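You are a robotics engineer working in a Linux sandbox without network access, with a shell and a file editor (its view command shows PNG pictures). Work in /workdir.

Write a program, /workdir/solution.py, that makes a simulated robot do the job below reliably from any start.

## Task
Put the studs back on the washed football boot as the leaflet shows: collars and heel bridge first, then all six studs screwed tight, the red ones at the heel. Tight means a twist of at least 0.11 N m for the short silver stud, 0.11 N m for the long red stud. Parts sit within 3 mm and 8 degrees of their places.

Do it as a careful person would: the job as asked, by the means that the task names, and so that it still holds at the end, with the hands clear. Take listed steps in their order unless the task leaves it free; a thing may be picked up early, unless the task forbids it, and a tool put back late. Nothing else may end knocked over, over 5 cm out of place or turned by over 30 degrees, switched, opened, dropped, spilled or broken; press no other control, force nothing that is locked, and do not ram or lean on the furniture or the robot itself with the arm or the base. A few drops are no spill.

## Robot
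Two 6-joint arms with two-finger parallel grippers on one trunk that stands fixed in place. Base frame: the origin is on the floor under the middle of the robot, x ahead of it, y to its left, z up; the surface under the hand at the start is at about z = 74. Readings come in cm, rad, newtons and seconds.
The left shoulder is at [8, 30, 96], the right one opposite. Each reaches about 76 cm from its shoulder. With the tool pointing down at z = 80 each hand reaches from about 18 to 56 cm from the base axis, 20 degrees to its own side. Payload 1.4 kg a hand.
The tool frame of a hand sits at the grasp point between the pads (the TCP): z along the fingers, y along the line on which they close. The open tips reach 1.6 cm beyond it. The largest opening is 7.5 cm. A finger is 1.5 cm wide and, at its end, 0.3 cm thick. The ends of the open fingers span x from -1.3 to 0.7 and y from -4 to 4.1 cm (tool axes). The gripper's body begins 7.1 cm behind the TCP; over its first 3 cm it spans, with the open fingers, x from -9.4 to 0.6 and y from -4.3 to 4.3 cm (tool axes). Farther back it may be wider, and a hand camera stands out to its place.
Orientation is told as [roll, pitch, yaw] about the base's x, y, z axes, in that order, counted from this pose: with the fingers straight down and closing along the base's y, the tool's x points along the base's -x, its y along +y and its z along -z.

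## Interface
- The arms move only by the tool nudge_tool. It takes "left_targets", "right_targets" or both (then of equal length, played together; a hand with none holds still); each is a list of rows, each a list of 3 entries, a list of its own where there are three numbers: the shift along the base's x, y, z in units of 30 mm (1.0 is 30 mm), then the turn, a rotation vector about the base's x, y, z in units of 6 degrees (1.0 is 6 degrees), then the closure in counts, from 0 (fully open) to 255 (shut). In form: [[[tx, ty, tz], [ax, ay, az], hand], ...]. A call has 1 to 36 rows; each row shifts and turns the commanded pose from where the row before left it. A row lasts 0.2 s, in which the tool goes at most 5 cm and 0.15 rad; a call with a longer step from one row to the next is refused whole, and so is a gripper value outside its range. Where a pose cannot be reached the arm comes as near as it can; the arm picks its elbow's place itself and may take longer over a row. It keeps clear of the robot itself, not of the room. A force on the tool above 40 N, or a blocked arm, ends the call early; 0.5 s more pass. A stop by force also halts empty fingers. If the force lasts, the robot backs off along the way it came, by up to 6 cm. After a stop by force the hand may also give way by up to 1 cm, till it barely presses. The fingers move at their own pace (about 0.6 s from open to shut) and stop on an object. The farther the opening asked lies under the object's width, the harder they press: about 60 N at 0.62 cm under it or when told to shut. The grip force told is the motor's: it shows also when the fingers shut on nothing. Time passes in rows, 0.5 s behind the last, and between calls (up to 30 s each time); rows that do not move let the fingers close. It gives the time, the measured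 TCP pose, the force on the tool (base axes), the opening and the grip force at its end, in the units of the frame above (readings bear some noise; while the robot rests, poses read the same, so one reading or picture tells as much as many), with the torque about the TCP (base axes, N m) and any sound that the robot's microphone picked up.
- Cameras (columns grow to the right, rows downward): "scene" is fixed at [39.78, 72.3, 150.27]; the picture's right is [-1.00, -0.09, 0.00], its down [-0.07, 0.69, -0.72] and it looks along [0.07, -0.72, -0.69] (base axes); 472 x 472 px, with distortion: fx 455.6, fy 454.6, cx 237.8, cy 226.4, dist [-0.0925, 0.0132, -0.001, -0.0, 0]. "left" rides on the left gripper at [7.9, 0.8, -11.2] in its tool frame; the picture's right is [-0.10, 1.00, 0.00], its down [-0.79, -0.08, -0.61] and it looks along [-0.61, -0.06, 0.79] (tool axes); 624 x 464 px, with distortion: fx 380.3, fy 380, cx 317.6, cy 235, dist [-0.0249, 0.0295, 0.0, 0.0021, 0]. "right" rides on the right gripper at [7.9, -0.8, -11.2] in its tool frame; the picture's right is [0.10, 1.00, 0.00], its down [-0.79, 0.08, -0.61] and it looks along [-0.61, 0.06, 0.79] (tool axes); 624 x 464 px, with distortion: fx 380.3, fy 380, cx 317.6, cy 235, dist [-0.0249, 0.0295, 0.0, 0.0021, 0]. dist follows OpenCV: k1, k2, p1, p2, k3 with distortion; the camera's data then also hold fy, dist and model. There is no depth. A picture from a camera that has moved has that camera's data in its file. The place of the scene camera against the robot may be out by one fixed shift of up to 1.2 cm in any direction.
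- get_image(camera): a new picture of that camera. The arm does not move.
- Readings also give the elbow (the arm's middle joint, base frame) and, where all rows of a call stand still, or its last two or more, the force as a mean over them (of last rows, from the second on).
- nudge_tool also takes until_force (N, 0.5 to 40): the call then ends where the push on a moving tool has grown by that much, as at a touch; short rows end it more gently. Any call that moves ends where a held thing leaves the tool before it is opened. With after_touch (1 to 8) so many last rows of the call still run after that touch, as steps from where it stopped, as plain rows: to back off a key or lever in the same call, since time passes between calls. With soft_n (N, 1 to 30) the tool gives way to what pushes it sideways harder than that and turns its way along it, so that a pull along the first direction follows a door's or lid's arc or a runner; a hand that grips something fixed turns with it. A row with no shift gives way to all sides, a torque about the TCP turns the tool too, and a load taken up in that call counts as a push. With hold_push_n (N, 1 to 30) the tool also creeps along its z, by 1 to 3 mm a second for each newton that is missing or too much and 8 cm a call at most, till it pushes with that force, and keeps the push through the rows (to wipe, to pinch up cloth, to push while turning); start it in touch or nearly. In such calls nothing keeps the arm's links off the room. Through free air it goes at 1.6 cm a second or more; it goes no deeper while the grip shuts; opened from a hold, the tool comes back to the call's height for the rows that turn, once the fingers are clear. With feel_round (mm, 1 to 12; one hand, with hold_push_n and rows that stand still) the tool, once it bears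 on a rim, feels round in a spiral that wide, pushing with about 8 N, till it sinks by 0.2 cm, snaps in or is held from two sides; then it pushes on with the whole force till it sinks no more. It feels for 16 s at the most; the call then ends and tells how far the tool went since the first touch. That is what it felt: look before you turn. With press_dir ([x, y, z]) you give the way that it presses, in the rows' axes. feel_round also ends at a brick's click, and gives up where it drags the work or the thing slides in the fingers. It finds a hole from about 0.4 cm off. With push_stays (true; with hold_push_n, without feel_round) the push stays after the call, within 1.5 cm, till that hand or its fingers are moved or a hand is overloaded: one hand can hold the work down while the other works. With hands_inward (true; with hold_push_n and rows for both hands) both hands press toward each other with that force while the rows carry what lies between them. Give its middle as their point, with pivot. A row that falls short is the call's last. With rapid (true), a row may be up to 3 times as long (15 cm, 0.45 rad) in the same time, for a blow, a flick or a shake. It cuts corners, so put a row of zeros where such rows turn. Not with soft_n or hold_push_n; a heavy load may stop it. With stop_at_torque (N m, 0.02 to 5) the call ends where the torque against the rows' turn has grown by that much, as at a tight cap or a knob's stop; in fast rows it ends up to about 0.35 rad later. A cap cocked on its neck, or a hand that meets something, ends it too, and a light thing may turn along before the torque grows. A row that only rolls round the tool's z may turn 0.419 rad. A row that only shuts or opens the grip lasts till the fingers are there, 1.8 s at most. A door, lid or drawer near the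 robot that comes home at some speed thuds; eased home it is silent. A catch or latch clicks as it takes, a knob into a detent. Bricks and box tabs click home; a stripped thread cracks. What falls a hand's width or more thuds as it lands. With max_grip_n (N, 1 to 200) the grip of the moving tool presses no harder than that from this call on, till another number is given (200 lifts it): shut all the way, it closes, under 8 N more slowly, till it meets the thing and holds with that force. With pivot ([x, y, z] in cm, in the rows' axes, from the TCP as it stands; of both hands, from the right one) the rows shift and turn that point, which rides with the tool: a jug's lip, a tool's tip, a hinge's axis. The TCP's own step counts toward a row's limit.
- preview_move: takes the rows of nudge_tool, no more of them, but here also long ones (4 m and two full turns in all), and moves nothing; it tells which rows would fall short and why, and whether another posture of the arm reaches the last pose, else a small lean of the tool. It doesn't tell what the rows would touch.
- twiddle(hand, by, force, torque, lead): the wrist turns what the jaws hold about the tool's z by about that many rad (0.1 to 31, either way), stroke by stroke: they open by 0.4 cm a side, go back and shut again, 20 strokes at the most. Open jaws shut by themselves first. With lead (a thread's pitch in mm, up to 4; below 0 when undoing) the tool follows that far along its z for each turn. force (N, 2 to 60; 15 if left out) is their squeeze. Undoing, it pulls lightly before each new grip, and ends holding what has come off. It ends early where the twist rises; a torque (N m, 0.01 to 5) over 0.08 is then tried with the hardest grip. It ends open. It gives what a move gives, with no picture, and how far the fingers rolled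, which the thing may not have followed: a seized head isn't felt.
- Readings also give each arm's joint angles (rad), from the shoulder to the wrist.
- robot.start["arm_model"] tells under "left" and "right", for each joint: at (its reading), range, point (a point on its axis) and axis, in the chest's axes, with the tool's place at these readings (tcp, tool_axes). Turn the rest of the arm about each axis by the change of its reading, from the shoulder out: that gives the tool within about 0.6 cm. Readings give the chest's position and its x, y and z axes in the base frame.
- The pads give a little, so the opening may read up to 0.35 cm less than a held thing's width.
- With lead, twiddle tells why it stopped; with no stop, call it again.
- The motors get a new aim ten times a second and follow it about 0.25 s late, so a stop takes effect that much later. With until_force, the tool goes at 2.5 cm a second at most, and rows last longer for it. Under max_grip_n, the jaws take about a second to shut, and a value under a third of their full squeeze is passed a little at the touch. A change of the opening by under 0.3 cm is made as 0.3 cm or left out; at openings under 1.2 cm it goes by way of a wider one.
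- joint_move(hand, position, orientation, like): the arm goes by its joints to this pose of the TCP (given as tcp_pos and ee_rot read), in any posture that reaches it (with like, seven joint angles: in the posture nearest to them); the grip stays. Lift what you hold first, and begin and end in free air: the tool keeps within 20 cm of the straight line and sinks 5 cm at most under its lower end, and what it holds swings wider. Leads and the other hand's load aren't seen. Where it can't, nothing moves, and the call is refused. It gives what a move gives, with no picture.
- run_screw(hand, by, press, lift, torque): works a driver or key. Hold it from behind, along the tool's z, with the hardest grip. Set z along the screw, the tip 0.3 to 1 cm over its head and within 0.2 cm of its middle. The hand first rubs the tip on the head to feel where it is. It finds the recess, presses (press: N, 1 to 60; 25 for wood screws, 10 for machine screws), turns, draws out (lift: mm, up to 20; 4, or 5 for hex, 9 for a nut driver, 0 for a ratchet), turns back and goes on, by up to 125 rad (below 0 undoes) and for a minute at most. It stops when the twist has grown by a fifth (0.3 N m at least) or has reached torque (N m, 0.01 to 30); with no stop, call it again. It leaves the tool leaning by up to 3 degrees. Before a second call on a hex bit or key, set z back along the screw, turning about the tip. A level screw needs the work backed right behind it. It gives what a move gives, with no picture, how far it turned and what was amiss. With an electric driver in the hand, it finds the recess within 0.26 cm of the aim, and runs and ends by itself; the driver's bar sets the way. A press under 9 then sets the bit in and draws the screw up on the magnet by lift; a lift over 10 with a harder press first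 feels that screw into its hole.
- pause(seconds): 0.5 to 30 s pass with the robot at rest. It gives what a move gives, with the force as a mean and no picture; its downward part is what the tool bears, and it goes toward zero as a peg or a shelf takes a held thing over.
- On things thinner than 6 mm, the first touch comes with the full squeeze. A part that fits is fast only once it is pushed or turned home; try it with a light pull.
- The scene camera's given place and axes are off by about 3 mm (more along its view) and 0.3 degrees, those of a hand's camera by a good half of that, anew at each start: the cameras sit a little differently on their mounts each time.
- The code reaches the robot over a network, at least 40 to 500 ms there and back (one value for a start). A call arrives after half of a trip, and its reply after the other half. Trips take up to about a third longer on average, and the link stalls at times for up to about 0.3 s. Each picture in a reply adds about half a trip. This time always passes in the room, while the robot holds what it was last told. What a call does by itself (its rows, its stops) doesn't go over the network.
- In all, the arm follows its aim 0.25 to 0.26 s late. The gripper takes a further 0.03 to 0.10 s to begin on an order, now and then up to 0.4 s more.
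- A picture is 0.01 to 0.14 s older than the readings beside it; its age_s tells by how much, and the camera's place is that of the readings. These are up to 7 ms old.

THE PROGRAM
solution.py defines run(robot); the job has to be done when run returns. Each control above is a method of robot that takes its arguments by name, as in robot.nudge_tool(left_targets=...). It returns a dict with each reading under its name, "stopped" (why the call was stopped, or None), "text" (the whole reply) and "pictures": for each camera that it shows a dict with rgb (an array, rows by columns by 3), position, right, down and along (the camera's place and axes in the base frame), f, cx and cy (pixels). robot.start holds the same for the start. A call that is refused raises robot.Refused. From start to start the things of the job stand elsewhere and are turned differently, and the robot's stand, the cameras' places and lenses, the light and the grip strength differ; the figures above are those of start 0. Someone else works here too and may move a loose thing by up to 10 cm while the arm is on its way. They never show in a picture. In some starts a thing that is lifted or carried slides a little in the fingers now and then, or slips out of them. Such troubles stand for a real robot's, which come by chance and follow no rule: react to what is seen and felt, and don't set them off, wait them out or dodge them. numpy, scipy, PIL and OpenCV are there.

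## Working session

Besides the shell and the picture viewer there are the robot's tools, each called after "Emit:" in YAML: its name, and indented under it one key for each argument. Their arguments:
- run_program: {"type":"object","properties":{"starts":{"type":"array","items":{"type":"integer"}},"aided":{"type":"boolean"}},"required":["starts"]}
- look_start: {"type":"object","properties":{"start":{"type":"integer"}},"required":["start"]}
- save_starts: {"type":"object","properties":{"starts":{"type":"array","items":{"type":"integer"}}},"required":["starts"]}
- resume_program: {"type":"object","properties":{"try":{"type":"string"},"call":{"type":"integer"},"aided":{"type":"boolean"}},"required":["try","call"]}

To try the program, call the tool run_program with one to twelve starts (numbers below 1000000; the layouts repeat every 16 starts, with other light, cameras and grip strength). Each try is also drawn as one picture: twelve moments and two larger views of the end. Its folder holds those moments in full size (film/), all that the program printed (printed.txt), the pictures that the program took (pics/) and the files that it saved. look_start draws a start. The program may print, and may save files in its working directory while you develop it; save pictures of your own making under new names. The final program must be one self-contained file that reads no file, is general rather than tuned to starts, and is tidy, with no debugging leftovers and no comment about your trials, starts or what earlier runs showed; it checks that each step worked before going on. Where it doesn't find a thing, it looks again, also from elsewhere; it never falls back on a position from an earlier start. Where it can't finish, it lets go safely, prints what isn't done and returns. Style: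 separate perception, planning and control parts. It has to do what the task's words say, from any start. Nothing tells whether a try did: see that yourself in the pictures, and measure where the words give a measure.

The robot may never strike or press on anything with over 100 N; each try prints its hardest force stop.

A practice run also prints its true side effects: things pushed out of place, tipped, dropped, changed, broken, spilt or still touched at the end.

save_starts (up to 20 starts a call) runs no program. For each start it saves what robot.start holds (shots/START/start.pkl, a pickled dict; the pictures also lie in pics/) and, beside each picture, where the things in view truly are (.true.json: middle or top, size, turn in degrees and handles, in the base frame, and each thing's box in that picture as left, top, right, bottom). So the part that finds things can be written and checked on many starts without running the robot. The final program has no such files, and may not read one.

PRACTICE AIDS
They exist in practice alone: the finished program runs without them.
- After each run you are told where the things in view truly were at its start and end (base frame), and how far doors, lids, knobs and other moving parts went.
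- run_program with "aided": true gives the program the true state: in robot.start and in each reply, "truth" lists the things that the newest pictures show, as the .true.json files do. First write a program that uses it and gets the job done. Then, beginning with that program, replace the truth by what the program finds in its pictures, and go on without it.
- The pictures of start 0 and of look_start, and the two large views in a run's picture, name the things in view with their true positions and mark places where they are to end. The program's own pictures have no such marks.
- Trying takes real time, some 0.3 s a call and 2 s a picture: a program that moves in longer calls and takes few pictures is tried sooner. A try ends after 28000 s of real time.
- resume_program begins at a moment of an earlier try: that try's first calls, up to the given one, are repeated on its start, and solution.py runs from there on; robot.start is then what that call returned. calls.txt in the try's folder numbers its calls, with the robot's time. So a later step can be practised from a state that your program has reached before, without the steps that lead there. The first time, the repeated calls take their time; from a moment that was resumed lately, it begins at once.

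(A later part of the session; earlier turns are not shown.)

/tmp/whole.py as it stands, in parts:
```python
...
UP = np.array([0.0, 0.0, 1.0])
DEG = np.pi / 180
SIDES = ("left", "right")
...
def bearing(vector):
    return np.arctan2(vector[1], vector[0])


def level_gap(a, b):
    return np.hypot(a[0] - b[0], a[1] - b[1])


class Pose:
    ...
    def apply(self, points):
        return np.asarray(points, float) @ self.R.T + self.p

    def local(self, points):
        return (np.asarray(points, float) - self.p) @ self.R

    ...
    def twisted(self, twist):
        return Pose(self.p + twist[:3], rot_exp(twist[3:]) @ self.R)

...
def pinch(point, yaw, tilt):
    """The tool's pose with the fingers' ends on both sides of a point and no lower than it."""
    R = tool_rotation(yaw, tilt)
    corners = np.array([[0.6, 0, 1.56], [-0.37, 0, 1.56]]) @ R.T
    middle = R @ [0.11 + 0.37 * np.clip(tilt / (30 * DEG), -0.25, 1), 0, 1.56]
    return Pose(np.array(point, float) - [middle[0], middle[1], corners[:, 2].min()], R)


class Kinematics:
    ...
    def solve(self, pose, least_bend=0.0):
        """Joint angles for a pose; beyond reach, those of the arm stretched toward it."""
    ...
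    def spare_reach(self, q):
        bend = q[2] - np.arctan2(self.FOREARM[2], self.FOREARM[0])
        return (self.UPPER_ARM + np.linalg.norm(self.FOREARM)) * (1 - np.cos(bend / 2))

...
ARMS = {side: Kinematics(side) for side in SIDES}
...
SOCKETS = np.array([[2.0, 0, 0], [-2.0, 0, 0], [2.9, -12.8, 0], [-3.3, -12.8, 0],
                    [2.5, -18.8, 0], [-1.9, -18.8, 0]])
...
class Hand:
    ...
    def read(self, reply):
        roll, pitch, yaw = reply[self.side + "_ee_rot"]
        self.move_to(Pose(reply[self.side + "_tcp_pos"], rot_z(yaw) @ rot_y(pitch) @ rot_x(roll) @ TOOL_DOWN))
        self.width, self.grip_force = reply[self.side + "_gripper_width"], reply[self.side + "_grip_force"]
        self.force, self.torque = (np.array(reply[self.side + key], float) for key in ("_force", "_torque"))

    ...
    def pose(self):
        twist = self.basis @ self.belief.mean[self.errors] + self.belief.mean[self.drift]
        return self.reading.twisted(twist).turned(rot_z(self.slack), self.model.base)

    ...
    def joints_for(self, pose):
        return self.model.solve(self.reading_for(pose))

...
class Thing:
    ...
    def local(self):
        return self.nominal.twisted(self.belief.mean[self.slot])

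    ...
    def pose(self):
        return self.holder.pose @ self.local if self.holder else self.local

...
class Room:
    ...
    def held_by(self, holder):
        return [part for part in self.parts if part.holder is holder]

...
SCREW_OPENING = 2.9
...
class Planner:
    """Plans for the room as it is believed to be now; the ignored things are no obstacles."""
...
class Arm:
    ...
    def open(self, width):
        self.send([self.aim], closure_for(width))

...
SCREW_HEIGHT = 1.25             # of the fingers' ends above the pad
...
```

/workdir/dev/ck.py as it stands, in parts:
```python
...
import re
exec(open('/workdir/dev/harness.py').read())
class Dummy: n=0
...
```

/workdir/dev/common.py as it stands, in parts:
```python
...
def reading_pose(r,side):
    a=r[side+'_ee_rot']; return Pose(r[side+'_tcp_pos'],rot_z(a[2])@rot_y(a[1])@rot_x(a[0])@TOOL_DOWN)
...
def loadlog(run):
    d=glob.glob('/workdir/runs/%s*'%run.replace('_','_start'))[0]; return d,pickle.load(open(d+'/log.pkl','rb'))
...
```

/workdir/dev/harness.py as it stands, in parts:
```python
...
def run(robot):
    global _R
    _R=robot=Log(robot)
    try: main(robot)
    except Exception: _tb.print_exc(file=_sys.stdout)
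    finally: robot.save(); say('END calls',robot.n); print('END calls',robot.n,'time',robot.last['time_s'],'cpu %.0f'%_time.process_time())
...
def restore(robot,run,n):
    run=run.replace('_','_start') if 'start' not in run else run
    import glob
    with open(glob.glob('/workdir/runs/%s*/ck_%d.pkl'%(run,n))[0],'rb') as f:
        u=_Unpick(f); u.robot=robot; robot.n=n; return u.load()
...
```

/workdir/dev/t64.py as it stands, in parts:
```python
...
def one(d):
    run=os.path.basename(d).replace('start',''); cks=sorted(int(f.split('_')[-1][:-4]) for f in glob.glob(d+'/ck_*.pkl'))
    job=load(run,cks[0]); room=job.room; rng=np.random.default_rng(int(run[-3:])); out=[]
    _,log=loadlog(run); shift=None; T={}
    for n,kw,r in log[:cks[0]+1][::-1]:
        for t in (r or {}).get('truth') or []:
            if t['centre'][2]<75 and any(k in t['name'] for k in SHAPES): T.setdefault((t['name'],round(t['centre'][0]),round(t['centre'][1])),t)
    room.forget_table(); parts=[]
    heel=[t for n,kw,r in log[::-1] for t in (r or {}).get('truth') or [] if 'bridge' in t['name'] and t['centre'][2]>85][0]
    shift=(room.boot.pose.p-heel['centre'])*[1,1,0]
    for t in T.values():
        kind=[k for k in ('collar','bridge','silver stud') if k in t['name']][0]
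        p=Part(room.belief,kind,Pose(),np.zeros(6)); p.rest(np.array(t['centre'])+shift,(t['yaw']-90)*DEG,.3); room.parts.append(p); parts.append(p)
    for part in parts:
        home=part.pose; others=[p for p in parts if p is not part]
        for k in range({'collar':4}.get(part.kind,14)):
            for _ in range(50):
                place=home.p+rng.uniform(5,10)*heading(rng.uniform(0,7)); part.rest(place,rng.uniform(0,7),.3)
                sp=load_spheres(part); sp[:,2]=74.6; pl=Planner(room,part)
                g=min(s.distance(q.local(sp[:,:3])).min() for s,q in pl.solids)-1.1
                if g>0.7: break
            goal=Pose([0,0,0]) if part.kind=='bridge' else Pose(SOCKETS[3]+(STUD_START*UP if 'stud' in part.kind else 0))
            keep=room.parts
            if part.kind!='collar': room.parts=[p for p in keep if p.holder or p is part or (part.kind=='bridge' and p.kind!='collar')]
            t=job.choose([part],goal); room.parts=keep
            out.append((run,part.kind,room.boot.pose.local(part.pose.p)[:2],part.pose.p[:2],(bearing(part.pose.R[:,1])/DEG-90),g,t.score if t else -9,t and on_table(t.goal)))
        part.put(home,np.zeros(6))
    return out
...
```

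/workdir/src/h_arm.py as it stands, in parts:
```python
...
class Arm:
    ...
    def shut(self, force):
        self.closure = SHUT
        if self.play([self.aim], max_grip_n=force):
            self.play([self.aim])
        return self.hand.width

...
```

```bash
cd /workdir; cat dev/harness.py; cat dev/steps.py; cat dev/full.py; grep -n "sweep\|Wrench" runs/043_start223/trace.txt | head -20
```

```text
# ---- development harness (not part of the final program) ----
import pickle as _pickle, traceback as _tb, sys as _sys, os as _os, time as _time
np.set_printoptions(precision=2, suppress=True, linewidth=200)
class Log:
    def __init__(s, robot):
        s.robot=robot; s.start=robot.start; s.Refused=robot.Refused; s.n=0; s.last=robot.start; s.npic=0
        s.log=[('start',{},s.strip(robot.start))]
    def strip(s,r):
        r=dict(r); r['pictures']={c:{k:v for k,v in p.items() if k!='rgb'} for c,p in (r.get('pictures') or {}).items()}; return r
    def __getattr__(s,name):
        f=getattr(s.robot,name)
        def call(**kw):
            r=f(**kw); s.log.append((name,kw,s.strip(r))); s.n+=1
            if 'left_tcp_pos' in r: s.last=r
            return r
        return call
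    def note(s,name,**kw): s.log.append((name,kw,None))
    def save(s): _pickle.dump(s.log,open('log.pkl','wb'))
_R=None
_T=None
def say(*a):
    global _T
    _T=_T or open('trace.txt','w')
    print(_R.n if _R else '-',*a,file=_T,flush=True)
def show(arm,tag=''):
    h=arm.hand; e=arm.aim.twist_to(h.reading)
    say(tag,arm.side[0],'p',h.pose.p,'lag',e[:3],'F',h.force,'w',h.width)
def run(robot):
    global _R
    _R=robot=Log(robot)
    try: main(robot)
    except Exception: _tb.print_exc(file=_sys.stdout)
    finally: robot.save(); say('END calls',robot.n); print('END calls',robot.n,'time',robot.last['time_s'],'cpu %.0f'%_time.process_time())
_NM={'collar':'collar','bridge':'bridge','red stud':'red','silver stud':'silver'}
def truth(name,near):
    for n,kw,r in _R.log[::-1]:
        if r and r.get('truth'):
            T=[t for t in r['truth'] if name in t['name'] and level_gap(t['centre'],near)<3]
            if T: t=min(T,key=lambda t:level_gap(t['centre'],near)); return (t['centre'],t['yaw'],t['tilt'])
class _Pick(_pickle.Pickler):
    def persistent_id(s,o):
        if isinstance(o,Log): return 'robot'
        if isinstance(o,type) and globals().get(o.__name__) is o: return 'g:'+o.__name__
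        return _NAMES.get(id(o))
class _Unpick(_pickle.Unpickler):
    def persistent_load(s,k): return s.robot if k=='robot' else _OBJS[k] if k in _OBJS else globals().get(k[2:],SILVER_HEAD)
_OBJS={'o:'+k:v for k,v in list(globals().items()) if isinstance(v,Shape)}; _OBJS.update({'a:'+k:v for k,v in ARMS.items()}); _NAMES={id(v):k for k,v in _OBJS.items()}
def checkpoint(state,tag=''):
    with open('ck_%d.pkl'%_R.n,'wb') as f: _Pick(f).dump(state)
    say('CHECKPOINT',tag,'t=%.0f'%_R.last['time_s'])
def restore(robot,run,n):
    run=run.replace('_','_start') if 'start' not in run else run
    import glob
    with open(glob.glob('/workdir/runs/%s*/ck_%d.pkl'%(run,n))[0],'rb') as f:
        u=_Unpick(f); u.robot=robot; robot.n=n; return u.load()
def _wrap(cls,name,before=None,after=None):
    f=getattr(cls,name)
    def g(*a,**k):
        if before: before(*a,**k)
        r=f(*a,**k)
        if after: after(r,*a,**k)
        return r
    setattr(cls,name,g)
def _tool(p): return '%s y%.0f t%.0f'%(p.p,(bearing(p.R[:,1])-np.pi/2)/DEG,np.arctan2(-p.R[2,0],-p.R[2,2])/DEG)
def _draw(v,things,tag):
    im=np.clip(v.picture.rgb,0,255).astype(np.uint8).copy()
    for t in things:
        for part in t.parts:
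            if part[0].hue or isinstance(t,Part):
                o=v.outline(t,part)
                if o:
                    for u in o.pixels: im[int(round(u[1])),int(round(u[0]))]=(0,255,255)
    cv2.imwrite('fit_%04d.jpg'%_R.n,im[::-1,::-1,::-1] if v.camera.holder else im[...,::-1],[cv2.IMWRITE_JPEG_QUALITY,92])
_W=[]
def trace(level=1):
    _wrap(Job,'do',before=lambda j,step:checkpoint(j,str(step)))
    _wrap(Job,'choose',after=lambda r,*a:r and say('choose %.2f'%r.score,r.arm.side,r.part.kind,r.part.pose.p,'grip',_tool(r.part.pose@r.grip.tool),'to',r.goal.p))
    _wrap(Mishap,'__init__',before=lambda m,*a:say('MISHAP',*a,' '.join(_W[-20:]),_W.clear() or ''))
    _wrap(Room,'study',after=lambda r,room,v:say('study',room.boot and room.boot.pose.p,'leaf %.2f'%room.leaflet_score,room.block and room.block.pose.p,[(p.kind[:3],*np.round(p.pose.p[:2]).astype(int).tolist()) for p in room.parts if p.holder is not room.boot]))
    _wrap(Arm,'lower',after=lambda r,arm,pose,*a,**k:show(arm,'lowered %s'%(np.array([arm.ahead,np.cross(UP,arm.ahead),UP])@(arm.hand.pose.p-pose.p))))
    _wrap(Fitter,'take',after=lambda r,f,arm,part,grip:say('took',arm.hand.width,part.local.p-grip.tool.inverse().p))
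    _wrap(Planner,'sweep',after=lambda r,p,arm,*a:say('sweep',arm.side,'%.2f'%r[0],r[1] and np.degrees(r[1:])))
    _wrap(Wrench,'tighten',before=lambda w:_W.clear(),after=lambda r,w:say('tight',truth(_NM[w.part.kind],w.part.pose.p),'strokes',sum(x[0]=='|' for x in _W),' '.join(x.split()[1][1:] for x in _W if x[0]=='|'),'::',' '.join(_W[-22:]),_W.clear() or ''))
    _wrap(Wrench,'grip',after=lambda r,w:_W.append('|%d z%+.1f %.2f'%(_R.n,w.arm.hand.pose.p[2]-w.at(w.first).p[2],w.arm.hand.width)))
    _wrap(Wrench,'arc',after=lambda r,w,*a:w.arm.closure==255 and _W.append('%.2f'%w.arm.hand.width))
    _wrap(Fitter,'catches',after=lambda r,f,arm,*a:show(arm,'catches %s'%r))
    _wrap(Fitter,"start_stud",after=lambda r,f,arm,part,place:say('started',truth(_NM[part.kind],part.pose.p)))
    _wrap(Fitter,'seat',after=lambda r,f,arm,part,place:say('seated',part.pose.p,truth(_NM[part.kind],part.pose.p)))
    _wrap(View,'fit',after=lambda r,v,*t:_draw(v,t,''))
    _wrap(Room,'refit',after=lambda r,room,v,part,*a:(not part.holder and 'stud' in part.kind and _draw(v,[part],''),say(' refit',r,part.kind,part.pose.p,'h%.0f'%(bearing(part.pose.R[:,1])/DEG-90))))
    if level>1:
        _wrap(View,'fit',after=lambda r,v,*t:say(' fit',' | '.join(' '.join('%s%.2f'%(getattr(k,'kind',k.parts[0][0].hue)[:2],x) for x in xs) for k,xs in r.items() if xs)))
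        _wrap(View,'agreement',after=lambda r,v,t:say(' agree %.2f'%r))
        _wrap(Planner,'route',after=lambda r,p,arm,goal,s:say(' route',arm.side[0],r and len(r),_tool(goal)))
        _wrap(Arm,'shut',after=lambda r,arm,f:(f!=SCREW_FORCE or not 1.2<r<1.6) and show(arm,' shut'))
        _wrap(Arm,'play',after=lambda r,arm,*a,**k:(r or 'out of reach' in _R.last['text']) and show(arm,' STOP '+(r or 'out of reach')[:70]))
from common import *
d,log=loadlog(sys.argv[1]); lo,hi=map(int,sys.argv[2].split('-')); aim={s:reading_pose(log[0][2],s) for s in SIDES}; prev=dict(aim)
for n,(name,kw,r) in enumerate(log):
    if name!='nudge_tool':
        if lo<=n<=hi: print(n,name,[(t['name'].split()[-1],t['centre'],t['yaw'],t['tilt']) for t in (r or {}).get('truth') or [] if len(sys.argv)>3 and sys.argv[3] in t['name'] and t['centre'][2]>80])
        continue
    s='left' if 'left_targets' in kw else 'right'; a0=aim[s]
    for row in kw[s+'_targets']: aim[s]=aim[s].twisted(np.r_[np.array(row[0])*3,np.array(row[1])*6*DEG])
    p=reading_pose(r,s); Z=rot_z(-(bearing(p.R[:,1])-np.pi/2))
    if lo<=n<=hi: print(n,s[0],len(kw[s+'_targets']),'cmd',Z@(aim[s].p-a0.p),'moved',Z@(p.p-prev[s].p),'lag',Z@(p.p-aim[s].p),'rotlag',np.round(Z@aim[s].twist_to(p)[3:]/DEG,1),'F',np.round(Z@np.array(r[s+'_force']),1),'w',r[s+'_gripper_width'],r['stopped'] or '')
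    prev[s]=p
    if r['stopped']: aim[s]=p
def main(robot):
    trace(2); job=Job(robot)
    try: job.work()
    finally: checkpoint(job,'end')
188:249 sweep left 0.83 [ 46.    18.76 -86.24]
189:249 sweep right 0.91 [ 46.    90.64 -29.36]
242:469 sweep left 0.92 [ 46.    31.81 -88.19]
243:469 sweep right 0.82 [ 52.    87.98 -17.02]
281:619 sweep left 0.93 [ 40.    23.65 -96.35]
282:619 sweep right 0.94 [ 33.    93.08 -26.92]
320:793 sweep left 0.94 [ 33.    28.27 -91.73]
321:793 sweep right 0.92 [ 46.    99.26 -20.74]
359:954 sweep left 0.94 [ 33.    44.48 -75.52]
360:954 sweep right 0.09 [58.   44.89 14.89]
400:1110 sweep left 0.94 [ 33.    43.09 -76.91]
401:1110 sweep right 0.50 [52.   77.45 17.45]
```

```bash
cd /workdir/dev; cat common.py | head -40; cat > /tmp/ring.py <<'EOF'
from common import *
import glob,collections
rows=[]
for d in sorted(glob.glob('/workdir/runs/04[13]_start*')):
    name=d.split('/')[-1].replace('start','')
    try: _,log=loadlog(name)
    except Exception as e: print(d,e); continue
    aim={s:reading_pose(log[0][2],s) for s in SIDES}; prev=dict(aim); prevw={s:7.5 for s in SIDES}
    for n,(nm,kw,r) in enumerate(log):
        if nm!='nudge_tool': continue
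        s='left' if 'left_targets' in kw else 'right'
        for row in kw[s+'_targets']: aim[s]=aim[s].twisted(np.r_[np.array(row[0])*3,np.array(row[1])*6*DEG])
        p=reading_pose(r,s)
        if kw.get('max_grip_n')==30:
            q=ARMS[s].solve(aim[s]); rows.append((name,n,ARMS[s].spare_reach(q),np.linalg.norm(p.p-prev[s].p),r[s+'_gripper_width'],q[3],q[4]))
        prev[s]=p
        if r['stopped']: aim[s]=p
a=np.array([r[2:] for r in rows])
for lo,hi in ((0,1),(1,1.3),(1.3,1.6),(1.6,2),(2,2.5),(2.5,3),(3,4),(4,6),(6,50)):
    m=(a[:,0]>=lo)&(a[:,0]<hi)
    if m.any(): print(lo,hi,m.sum(),'moved mean %.2f p95 %.2f max %.2f'%(a[m,1].mean(),np.percentile(a[m,1],95),a[m,1].max()),'bad',(a[m,2]<1.2).sum())
c=collections.Counter((r[0],round(r[2],1)) for r in rows if r[2]<2.2)
print(c)
print([ (r[0],r[1],round(r[2],1),round(r[3],1)) for r in rows if r[4]<1.2])
EOF
PYTHONPATH=. python /tmp/ring.py
```

```text
import sys,pickle,glob,time,json,os
from PIL import Image
import numpy as np
np.set_printoptions(precision=2,suppress=True,linewidth=170)
SRC='\n'.join(open(f).read() for f in sorted(glob.glob(os.environ.get('SRC','/workdir/src')+'/[a-y]_*.py')))
WHOLE='/tmp/whole%s.py'%('_old' if os.environ.get('SRC') else ''); open(WHOLE,'w').write(SRC)
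exec(compile(SRC,WHOLE,'exec'))
def reading_pose(r,side):
    a=r[side+'_ee_rot']; return Pose(r[side+'_tcp_pos'],rot_z(a[2])@rot_y(a[1])@rot_x(a[0])@TOOL_DOWN)
def start(st): return pickle.load(open(f'/workdir/shots/{st}/start.pkl','rb'))
def logpics(run):
    log=pickle.load(open(glob.glob(f'/workdir/runs/{run}*/log.pkl')[0],'rb')); out=[]; last=None;n=-1
    for name,kw,r in log:
        if r is not None: n+=1
        if r and 'left_tcp_pos' in r: last=r
        if name=='get_image': out.append((kw['camera'],r['pictures'][kw['camera']],last,n))
    return out
def grid(ims,cols,out='/workdir/pics/m.png'):
    h=max(i.shape[0] for i in ims);w=max(i.shape[1] for i in ims); rows=(len(ims)+cols-1)//cols
    M=np.zeros((rows*h,cols*w,3),np.uint8)
    for k,i in enumerate(ims): M[k//cols*h:k//cols*h+i.shape[0],k%cols*w:k%cols*w+i.shape[1]]=np.clip(i,0,255)
    Image.fromarray(M).save(out)
def zoom(rgb,c,half,z,marks=(),flip=True,text=None):
    u0=np.round(c).astype(int)-half
    im=cv2.getRectSubPix(np.ascontiguousarray(rgb),(2*half,2*half),tuple(map(float,u0+half-.5)))
    im=cv2.resize(im,None,fx=z,fy=z,interpolation=cv2.INTER_CUBIC)
    for U,col in marks:
        for u in np.reshape(U,(-1,2)):
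            if np.abs(u).max()<5000: cv2.circle(im,tuple(np.round((u-u0+.5)*z-.5).astype(int)),1,col,-1)
    im=np.ascontiguousarray(im[::-1,::-1] if flip else im)
    if text: cv2.putText(im,text,(2,12),cv2.FONT_HERSHEY_SIMPLEX,.45,(0,255,255),1)
    return im
def plot(series,w=300,h=260,title=''):
    im=np.full((h,w,3),255,np.uint8); S=[(np.arange(len(s[0])),s[0]) if len(s)==1 else s for s in series]
    X=np.concatenate([s[0] for s in S]);Y=np.concatenate([s[1] for s in S]); x0,x1,y0,y1=X.min(),X.max()+1e-9,Y.min(),Y.max()+1e-9
    f=lambda x,y:(int(35+(x-x0)/(x1-x0)*(w-45)),int(h-20-(y-y0)/(y1-y0)*(h-40)))
    for v in np.linspace(y0,y1,5): cv2.line(im,f(x0,v),f(x1,v),(220,220,220)); cv2.putText(im,'%.3g'%v,(0,f(x0,v)[1]),0,.33,(0,0,0))
    for v in np.linspace(x0,x1,5): cv2.line(im,f(v,y0),f(v,y1),(220,220,220)); cv2.putText(im,'%.3g'%v,(f(v,y0)[0]-10,h-5),0,.33,(0,0,0))
    for (x,y),c in zip(S,[(220,0,0),(0,150,0),(0,0,255),(200,150,0),(180,0,200),(0,170,200)]*3):
        p=np.array([f(a,b) for a,b in zip(x,y)]); cv2.polylines(im,[p],False,c,1,cv2.LINE_AA)Traceback (most recent call last):
  File "/tmp/ring.py", line 1, in <module>
    from common import *
  File "/workdir/dev/common.py", line 7, in <module>
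    exec(compile(SRC,WHOLE,'exec'))
    ~~~~^^^^^^^^^^^^^^^^^^^^^^^^^^^
  File "/tmp/whole.py", line 6, in <module>
    import cv2
ModuleNotFoundError: No module named 'cv2'
```

```bash
cd /workdir/dev; echo $PYTHONPATH; PYTHONPATH=.:$PYTHONPATH python /tmp/ring.py
```

```text
0 1 9 moved mean 1.00 p95 1.34 max 1.35 bad 7
1 1.3 24 moved mean 0.17 p95 0.36 max 0.38 bad 0
1.3 1.6 65 moved mean 0.17 p95 0.27 max 0.38 bad 0
1.6 2 242 moved mean 0.14 p95 0.27 max 0.41 bad 0
2 2.5 513 moved mean 0.15 p95 0.29 max 0.44 bad 0
2.5 3 291 moved mean 0.14 p95 0.30 max 0.39 bad 0
3 4 238 moved mean 0.15 p95 0.27 max 0.51 bad 0
4 6 391 moved mean 0.13 p95 0.26 max 0.43 bad 0
6 50 949 moved mean 0.11 p95 0.22 max 0.39 bad 0
Counter({('041_208', np.float64(1.9)): 31, ('043_224', np.float64(2.1)): 29, ('043_224', np.float64(2.0)): 25, ('043_225', np.float64(1.6)): 21, ('041_208', np.float64(1.8)): 20, ('041_218', np.float64(2.0)): 20, ('041_208', np.float64(2.0)): 16, ('041_210', np.float64(1.7)): 16, ('043_220', np.float64(1.9)): 16, ('043_225', np.float64(1.5)): 16, ('043_219', np.float64(1.9)): 15, ('041_218', np.float64(2.2)): 14, ('041_218', np.float64(2.1)): 14, ('041_217', np.float64(1.9)): 13, ('043_220', np.float64(1.2)): 13, ('041_221', np.float64(1.8)): 12, ('043_219', np.float64(1.8)): 12, ('043_219', np.float64(2.0)): 12, ('041_208', np.float64(2.1)): 11, ('041_218', np.float64(1.8)): 11, ('043_226', np.float64(1.8)): 11, ('041_210', np.float64(2.1)): 10, ('043_224', np.float64(2.2)): 10, ('043_226', np.float64(1.4)): 10, ('041_212', np.float64(2.1)): 9, ('041_212', np.float64(2.0)): 9, ('041_217', np.float64(2.2)): 8, ('041_222', np.float64(2.1)): 8, ('043_228', np.float64(2.2)): 8, ('041_213', np.float64(2.1)): 7, ('041_222', np.float64(2.0)): 6, ('043_223', np.float64(1.3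)): 6, ('043_223', np.float64(2.2)): 6, ('041_210', np.float64(2.2)): 5, ('041_215', np.float64(2.2)): 5, ('041_217', np.float64(2.0)): 5, ('041_221', np.float64(1.7)): 5, ('043_219', np.float64(2.2)): 5, ('043_220', np.float64(1.3)): 5, ('043_226', np.float64(1.7)): 5, ('043_226', np.float64(1.5)): 5, ('043_238', np.float64(2.2)): 5, ('041_215', np.float64(2.1)): 4, ('041_218', np.float64(1.9)): 4, ('043_223', np.float64(1.4)): 4, ('043_223', np.float64(1.2)): 4, ('043_223', np.float64(0.7)): 4, ('043_226', np.float64(1.3)): 4, ('041_215', np.float64(2.0)): 3, ('041_218', np.float64(1.7)): 3, ('041_222', np.float64(2.2)): 3, ('043_219', np.float64(2.1)): 3, ('043_223', np.float64(1.6)): 3, ('043_223', np.float64(0.8)): 3, ('043_223', np.float64(2.1)): 3, ('043_224', np.float64(1.9)): 3, ('043_225', np.float64(1.4)): 3, ('043_238', np.float64(2.1)): 3, ('041_208', np.float64(2.2)): 2, ('041_210', np.float64(1.8)): 2, ('041_213', np.float64(2.0)): 2, ('041_217', np.float64(1.7)): 2, ('041_221', np.float64(2.0)): 2, ('043_223', np.float64(2.0)): 2, ('041_210', np.float64(2.0)): 1, ('041_210', np.float64(1.9)): 1, ('041_212', np.float64(2.2)): 1, ('041_212', np.float64(1.9)): 1, ('041_213', np.float64(1.9)): 1, ('041_213', np.float64(2.2)): 1, ('041_215', np.float64(1.9)): 1, ('041_217', np.float64(2.1)): 1, ('041_221', np.float64(1.9)): 1, ('043_219', np.float64(1.6)): 1, ('043_219', np.float64(1.7)): 1, ('043_220', np.float64(1.1)): 1, ('043_220', np.float64(1.7)): 1, ('043_220', np.float64(2.0)): 1, ('043_220', np.float64(1.8)): 1, ('043_223', np.float64(1.0)): 1, ('043_223', np.float64(1.5)): 1, ('043_223', np.float64(0.9)): 1, ('043_224', np.float64(1.8)): 1, ('043_225', np.float64(1.3)): 1, ('043_226', np.float64(1.9)): 1, ('043_226', np.float64(1.6)): 1, ('043_226',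 np.float64(2.0)): 1, ('043_238', np.float64(2.0)): 1})
[('043_223', 289, np.float64(0.8), np.float64(1.3)), ('043_223', 309, np.float64(1.0), np.float64(1.3)), ('043_223', 324, np.float64(0.8), np.float64(1.3)), ('043_223', 359, np.float64(0.7), np.float64(1.2)), ('043_223', 374, np.float64(0.7), np.float64(1.0)), ('043_223', 383, np.float64(0.8), np.float64(1.1)), ('043_223', 398, np.float64(0.7), np.float64(1.2))]
```

```bash
cd /workdir/dev; cat > /tmp/sw.py <<'EOF'
from common import *
import glob,collections,pickle as pk
exec(open('/workdir/dev/harness.py').read().split('def _wrap')[0].replace('def run(robot)','def _run(robot)'))
class Dummy:
    Refused=Exception
def sweep2(self, arm, point, width, zero):
    best = (0.0, None, None, None,0)
    yaws = bearing(point - arm.model.base) + np.arange(-75, 76, 7.5) * DEG
    for tilt in np.array([33, 40, 46, 52, 58]) * DEG:
        poses=[pinch(point, yaw, tilt) for yaw in yaws]
        spare=np.array([arm.model.spare_reach(arm.hand.joints_for(p)) for p in poses])
        comfort = np.minimum([self.comfort(arm, p, width) for p in poses],(spare-zero)/1.8)
        for steps, gain in ((16, 1.0), (14, 0.9), (8, 0.55), (6, 0.45), (4, 0.1), (2, 0.02)):
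            worst = np.lib.stride_tricks.sliding_window_view(comfort, steps + 1).min(axis=1)
            scores = gain * np.minimum(worst / 0.6, 1) * (1 - 0.01 * np.abs(np.arange(len(worst)) + steps / 2 - 10))
            k = scores.argmax()
            if scores[k] * (1 - 0.1 * tilt) > best[0]:
                best = (scores[k] * (1 - 0.1 * tilt), round(tilt/DEG), steps, round(float(spare[k:k+steps+1].min()),1), round(float(worst[k]),2))
    return best
import multiprocessing as mp
def one(d):
    name=d.split('/')[-1]
    cks=sorted(int(f.split('_')[-1][:-4]) for f in glob.glob(d+'/ck_*.pkl'))
    job=restore(Dummy(),name,cks[-1]); room=job.room; out=[]
    for k in (4,2,5,3,0,1):
        parts=[p for p in room.held_by(room.boot) if 'stud' in p.kind and level_gap(p.local.p,SOCKETS[k])<1]
        pl=Planner(room,*parts); pt=room.boot.pose.apply(SOCKETS[k])+SCREW_HEIGHT*UP
        r=[max([(*sweep2(pl,arm,pt,SCREW_OPENING,z),arm.side[0]) for arm in job.rig.arms],key=lambda c:c[0]) for z in (0.4,0.9)]
        if r[0][1:]!=r[1][1:] or r[0][3]<2: out.append('  %d: '%k+' -> '.join('%.2f t%s n%s sp%s c%s %s'%x for x in r))
    return name+'\n'+'\n'.join(out)
with mp.Pool(4) as P:
    for s in P.map(one,[d for d in sorted(glob.glob('/workdir/runs/04[13]_start*')) if '222' not in d]): print(s)
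EOF
nproc; time PYTHONPATH=.:$PYTHONPATH python /tmp/sw.py
```

```text
2
041_start208
  4: 0.92 t46 n16 sp1.8 c0.8 r -> 0.91 t52 n16 sp3.0 c0.94 r
  2: 0.90 t58 n16 sp1.9 c0.84 r -> 0.84 t58 n16 sp1.9 c0.56 r
  3: 0.94 t33 n16 sp1.9 c0.84 r -> 0.93 t40 n16 sp3.3 c1.0 r
  0: 0.91 t52 n16 sp1.7 c0.74 l -> 0.90 t58 n16 sp2.9 c0.97 l
041_start209
  4: 0.94 t33 n16 sp1.6 c0.65 l -> 0.93 t40 n16 sp3.0 c1.0 l
041_start210
  4: 0.94 t33 n16 sp1.8 c0.8 r -> 0.93 t40 n16 sp3.3 c1.0 r
  2: 0.92 t46 n16 sp1.5 c0.62 r -> 0.91 t52 n16 sp2.7 c1.0 r
041_start211

041_start212
  4: 0.94 t33 n16 sp2.4 c0.98 r -> 0.94 t33 n16 sp2.4 c0.85 r
  2: 0.92 t46 n16 sp2.1 c0.93 r -> 0.92 t46 n16 sp2.1 c0.65 r
041_start213
  2: 0.94 t33 n16 sp2.6 c0.99 r -> 0.94 t33 n16 sp2.6 c0.94 r
041_start214

041_start215
  0: 0.93 t40 n16 sp1.5 c0.63 l -> 0.92 t46 n16 sp2.7 c1.0 l
041_start217
  4: 0.82 t52 n14 sp2.3 c0.99 r -> 0.82 t52 n14 sp2.3 c0.75 r
  2: 0.83 t46 n14 sp1.8 c0.76 l -> 0.67 t46 n14 sp1.8 c0.49 l
  5: 0.92 t46 n16 sp2.2 c1.0 r -> 0.92 t46 n16 sp2.2 c0.74 r
  3: 0.94 t33 n16 sp2.2 c0.99 l -> 0.94 t33 n16 sp2.2 c0.72 l
  0: 0.94 t33 n16 sp2.1 c0.92 l -> 0.94 t33 n16 sp2.1 c0.64 l
041_start218
  4: 0.92 t46 n16 sp2.0 c0.91 r -> 0.92 t46 n16 sp2.0 c0.63 r
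  2: 0.90 t58 n16 sp2.1 c0.96 r -> 0.90 t58 n16 sp2.1 c0.68 r
  3: 0.94 t33 n16 sp2.1 c0.95 r -> 0.94 t33 n16 sp2.1 c0.67 r
  0: 0.91 t52 n16 sp1.9 c0.82 l -> 0.90 t58 n16 sp3.1 c0.95 l
041_start221
  4: 0.92 t46 n16 sp2.5 c1.0 r -> 0.92 t46 n16 sp2.5 c0.87 r
  2: 0.90 t58 n16 sp2.6 c1.0 r -> 0.90 t58 n16 sp2.6 c0.94 r
  3: 0.94 t33 n16 sp2.5 c0.98 r -> 0.94 t33 n16 sp2.5 c0.91 r
  0: 0.91 t52 n16 sp1.7 c0.74 l -> 0.90 t58 n16 sp2.9 c0.94 l
  1: 0.93 t40 n16 sp2.6 c0.95 l -> 0.93 t40 n16 sp2.6 c0.94 l
043_start216
  4: 0.94 t33 n16 sp2.6 c0.95 r -> 0.94 t33 n16 sp2.6 c0.93 r
  2: 0.92 t46 n16 sp2.2 c0.99 r -> 0.92 t46 n16 sp2.2 c0.71 r
  3: 0.94 t33 n16 sp2.4 c0.96 l -> 0.94 t33 n16 sp2.4 c0.86 l
043_start219
  2: 0.94 t33 n16 sp1.7 c0.72 r -> 0.93 t40 n16 sp3.1 c1.0 r
  0: 0.94 t33 n16 sp2.1 c0.95 l -> 0.94 t33 n16 sp2.1 c0.68 l
043_start220
  0: 0.93 t40 n16 sp2.1 c0.97 l -> 0.93 t40 n16 sp2.1 c0.69 l
043_start223
  4: 0.91 t52 n16 sp2.6 c1.0 r -> 0.91 t52 n16 sp2.6 c0.93 r
  5: 0.94 t33 n16 sp2.1 c0.94 r -> 0.94 t33 n16 sp2.1 c0.66 r
043_start224
  4: 0.92 t46 n16 sp1.8 c0.75 r -> 0.91 t52 n16 sp3.0 c0.93 r
  2: 0.90 t58 n16 sp1.9 c0.84 r -> 0.84 t58 n16 sp1.9 c0.56 r
  3: 0.94 t33 n16 sp1.8 c0.8 r -> 0.93 t40 n16 sp3.3 c1.0 r
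  0: 0.91 t52 n16 sp1.8 c0.76 l -> 0.90 t58 n16 sp3.0 c0.94 l
043_start225
  4: 0.94 t33 n16 sp1.6 c0.69 l -> 0.93 t40 n16 sp3.0 c1.0 l
043_start226
  4: 0.94 t33 n16 sp1.9 c0.81 r -> 0.93 t40 n16 sp3.3 c1.0 r
  2: 0.92 t46 n16 sp1.5 c0.6 r -> 0.91 t52 n16 sp2.7 c1.0 r
043_start227

043_start228
  4: 0.94 t33 n16 sp2.3 c1.0 r -> 0.94 t33 n16 sp2.3 c0.8 r
  2: 0.92 t46 n16 sp2.0 c0.89 r -> 0.92 t46 n16 sp2.0 c0.61 r
043_start229
  2: 0.94 t33 n16 sp2.5 c0.97 r -> 0.94 t33 n16 sp2.5 c0.91 r
043_start230

043_start238
  4: 0.93 t40 n16 sp2.6 c1.0 l -> 0.93 t40 n16 sp2.6 c0.97 l
real	0m33.073s
user	1m4.415s
sys	0m0.138s
```

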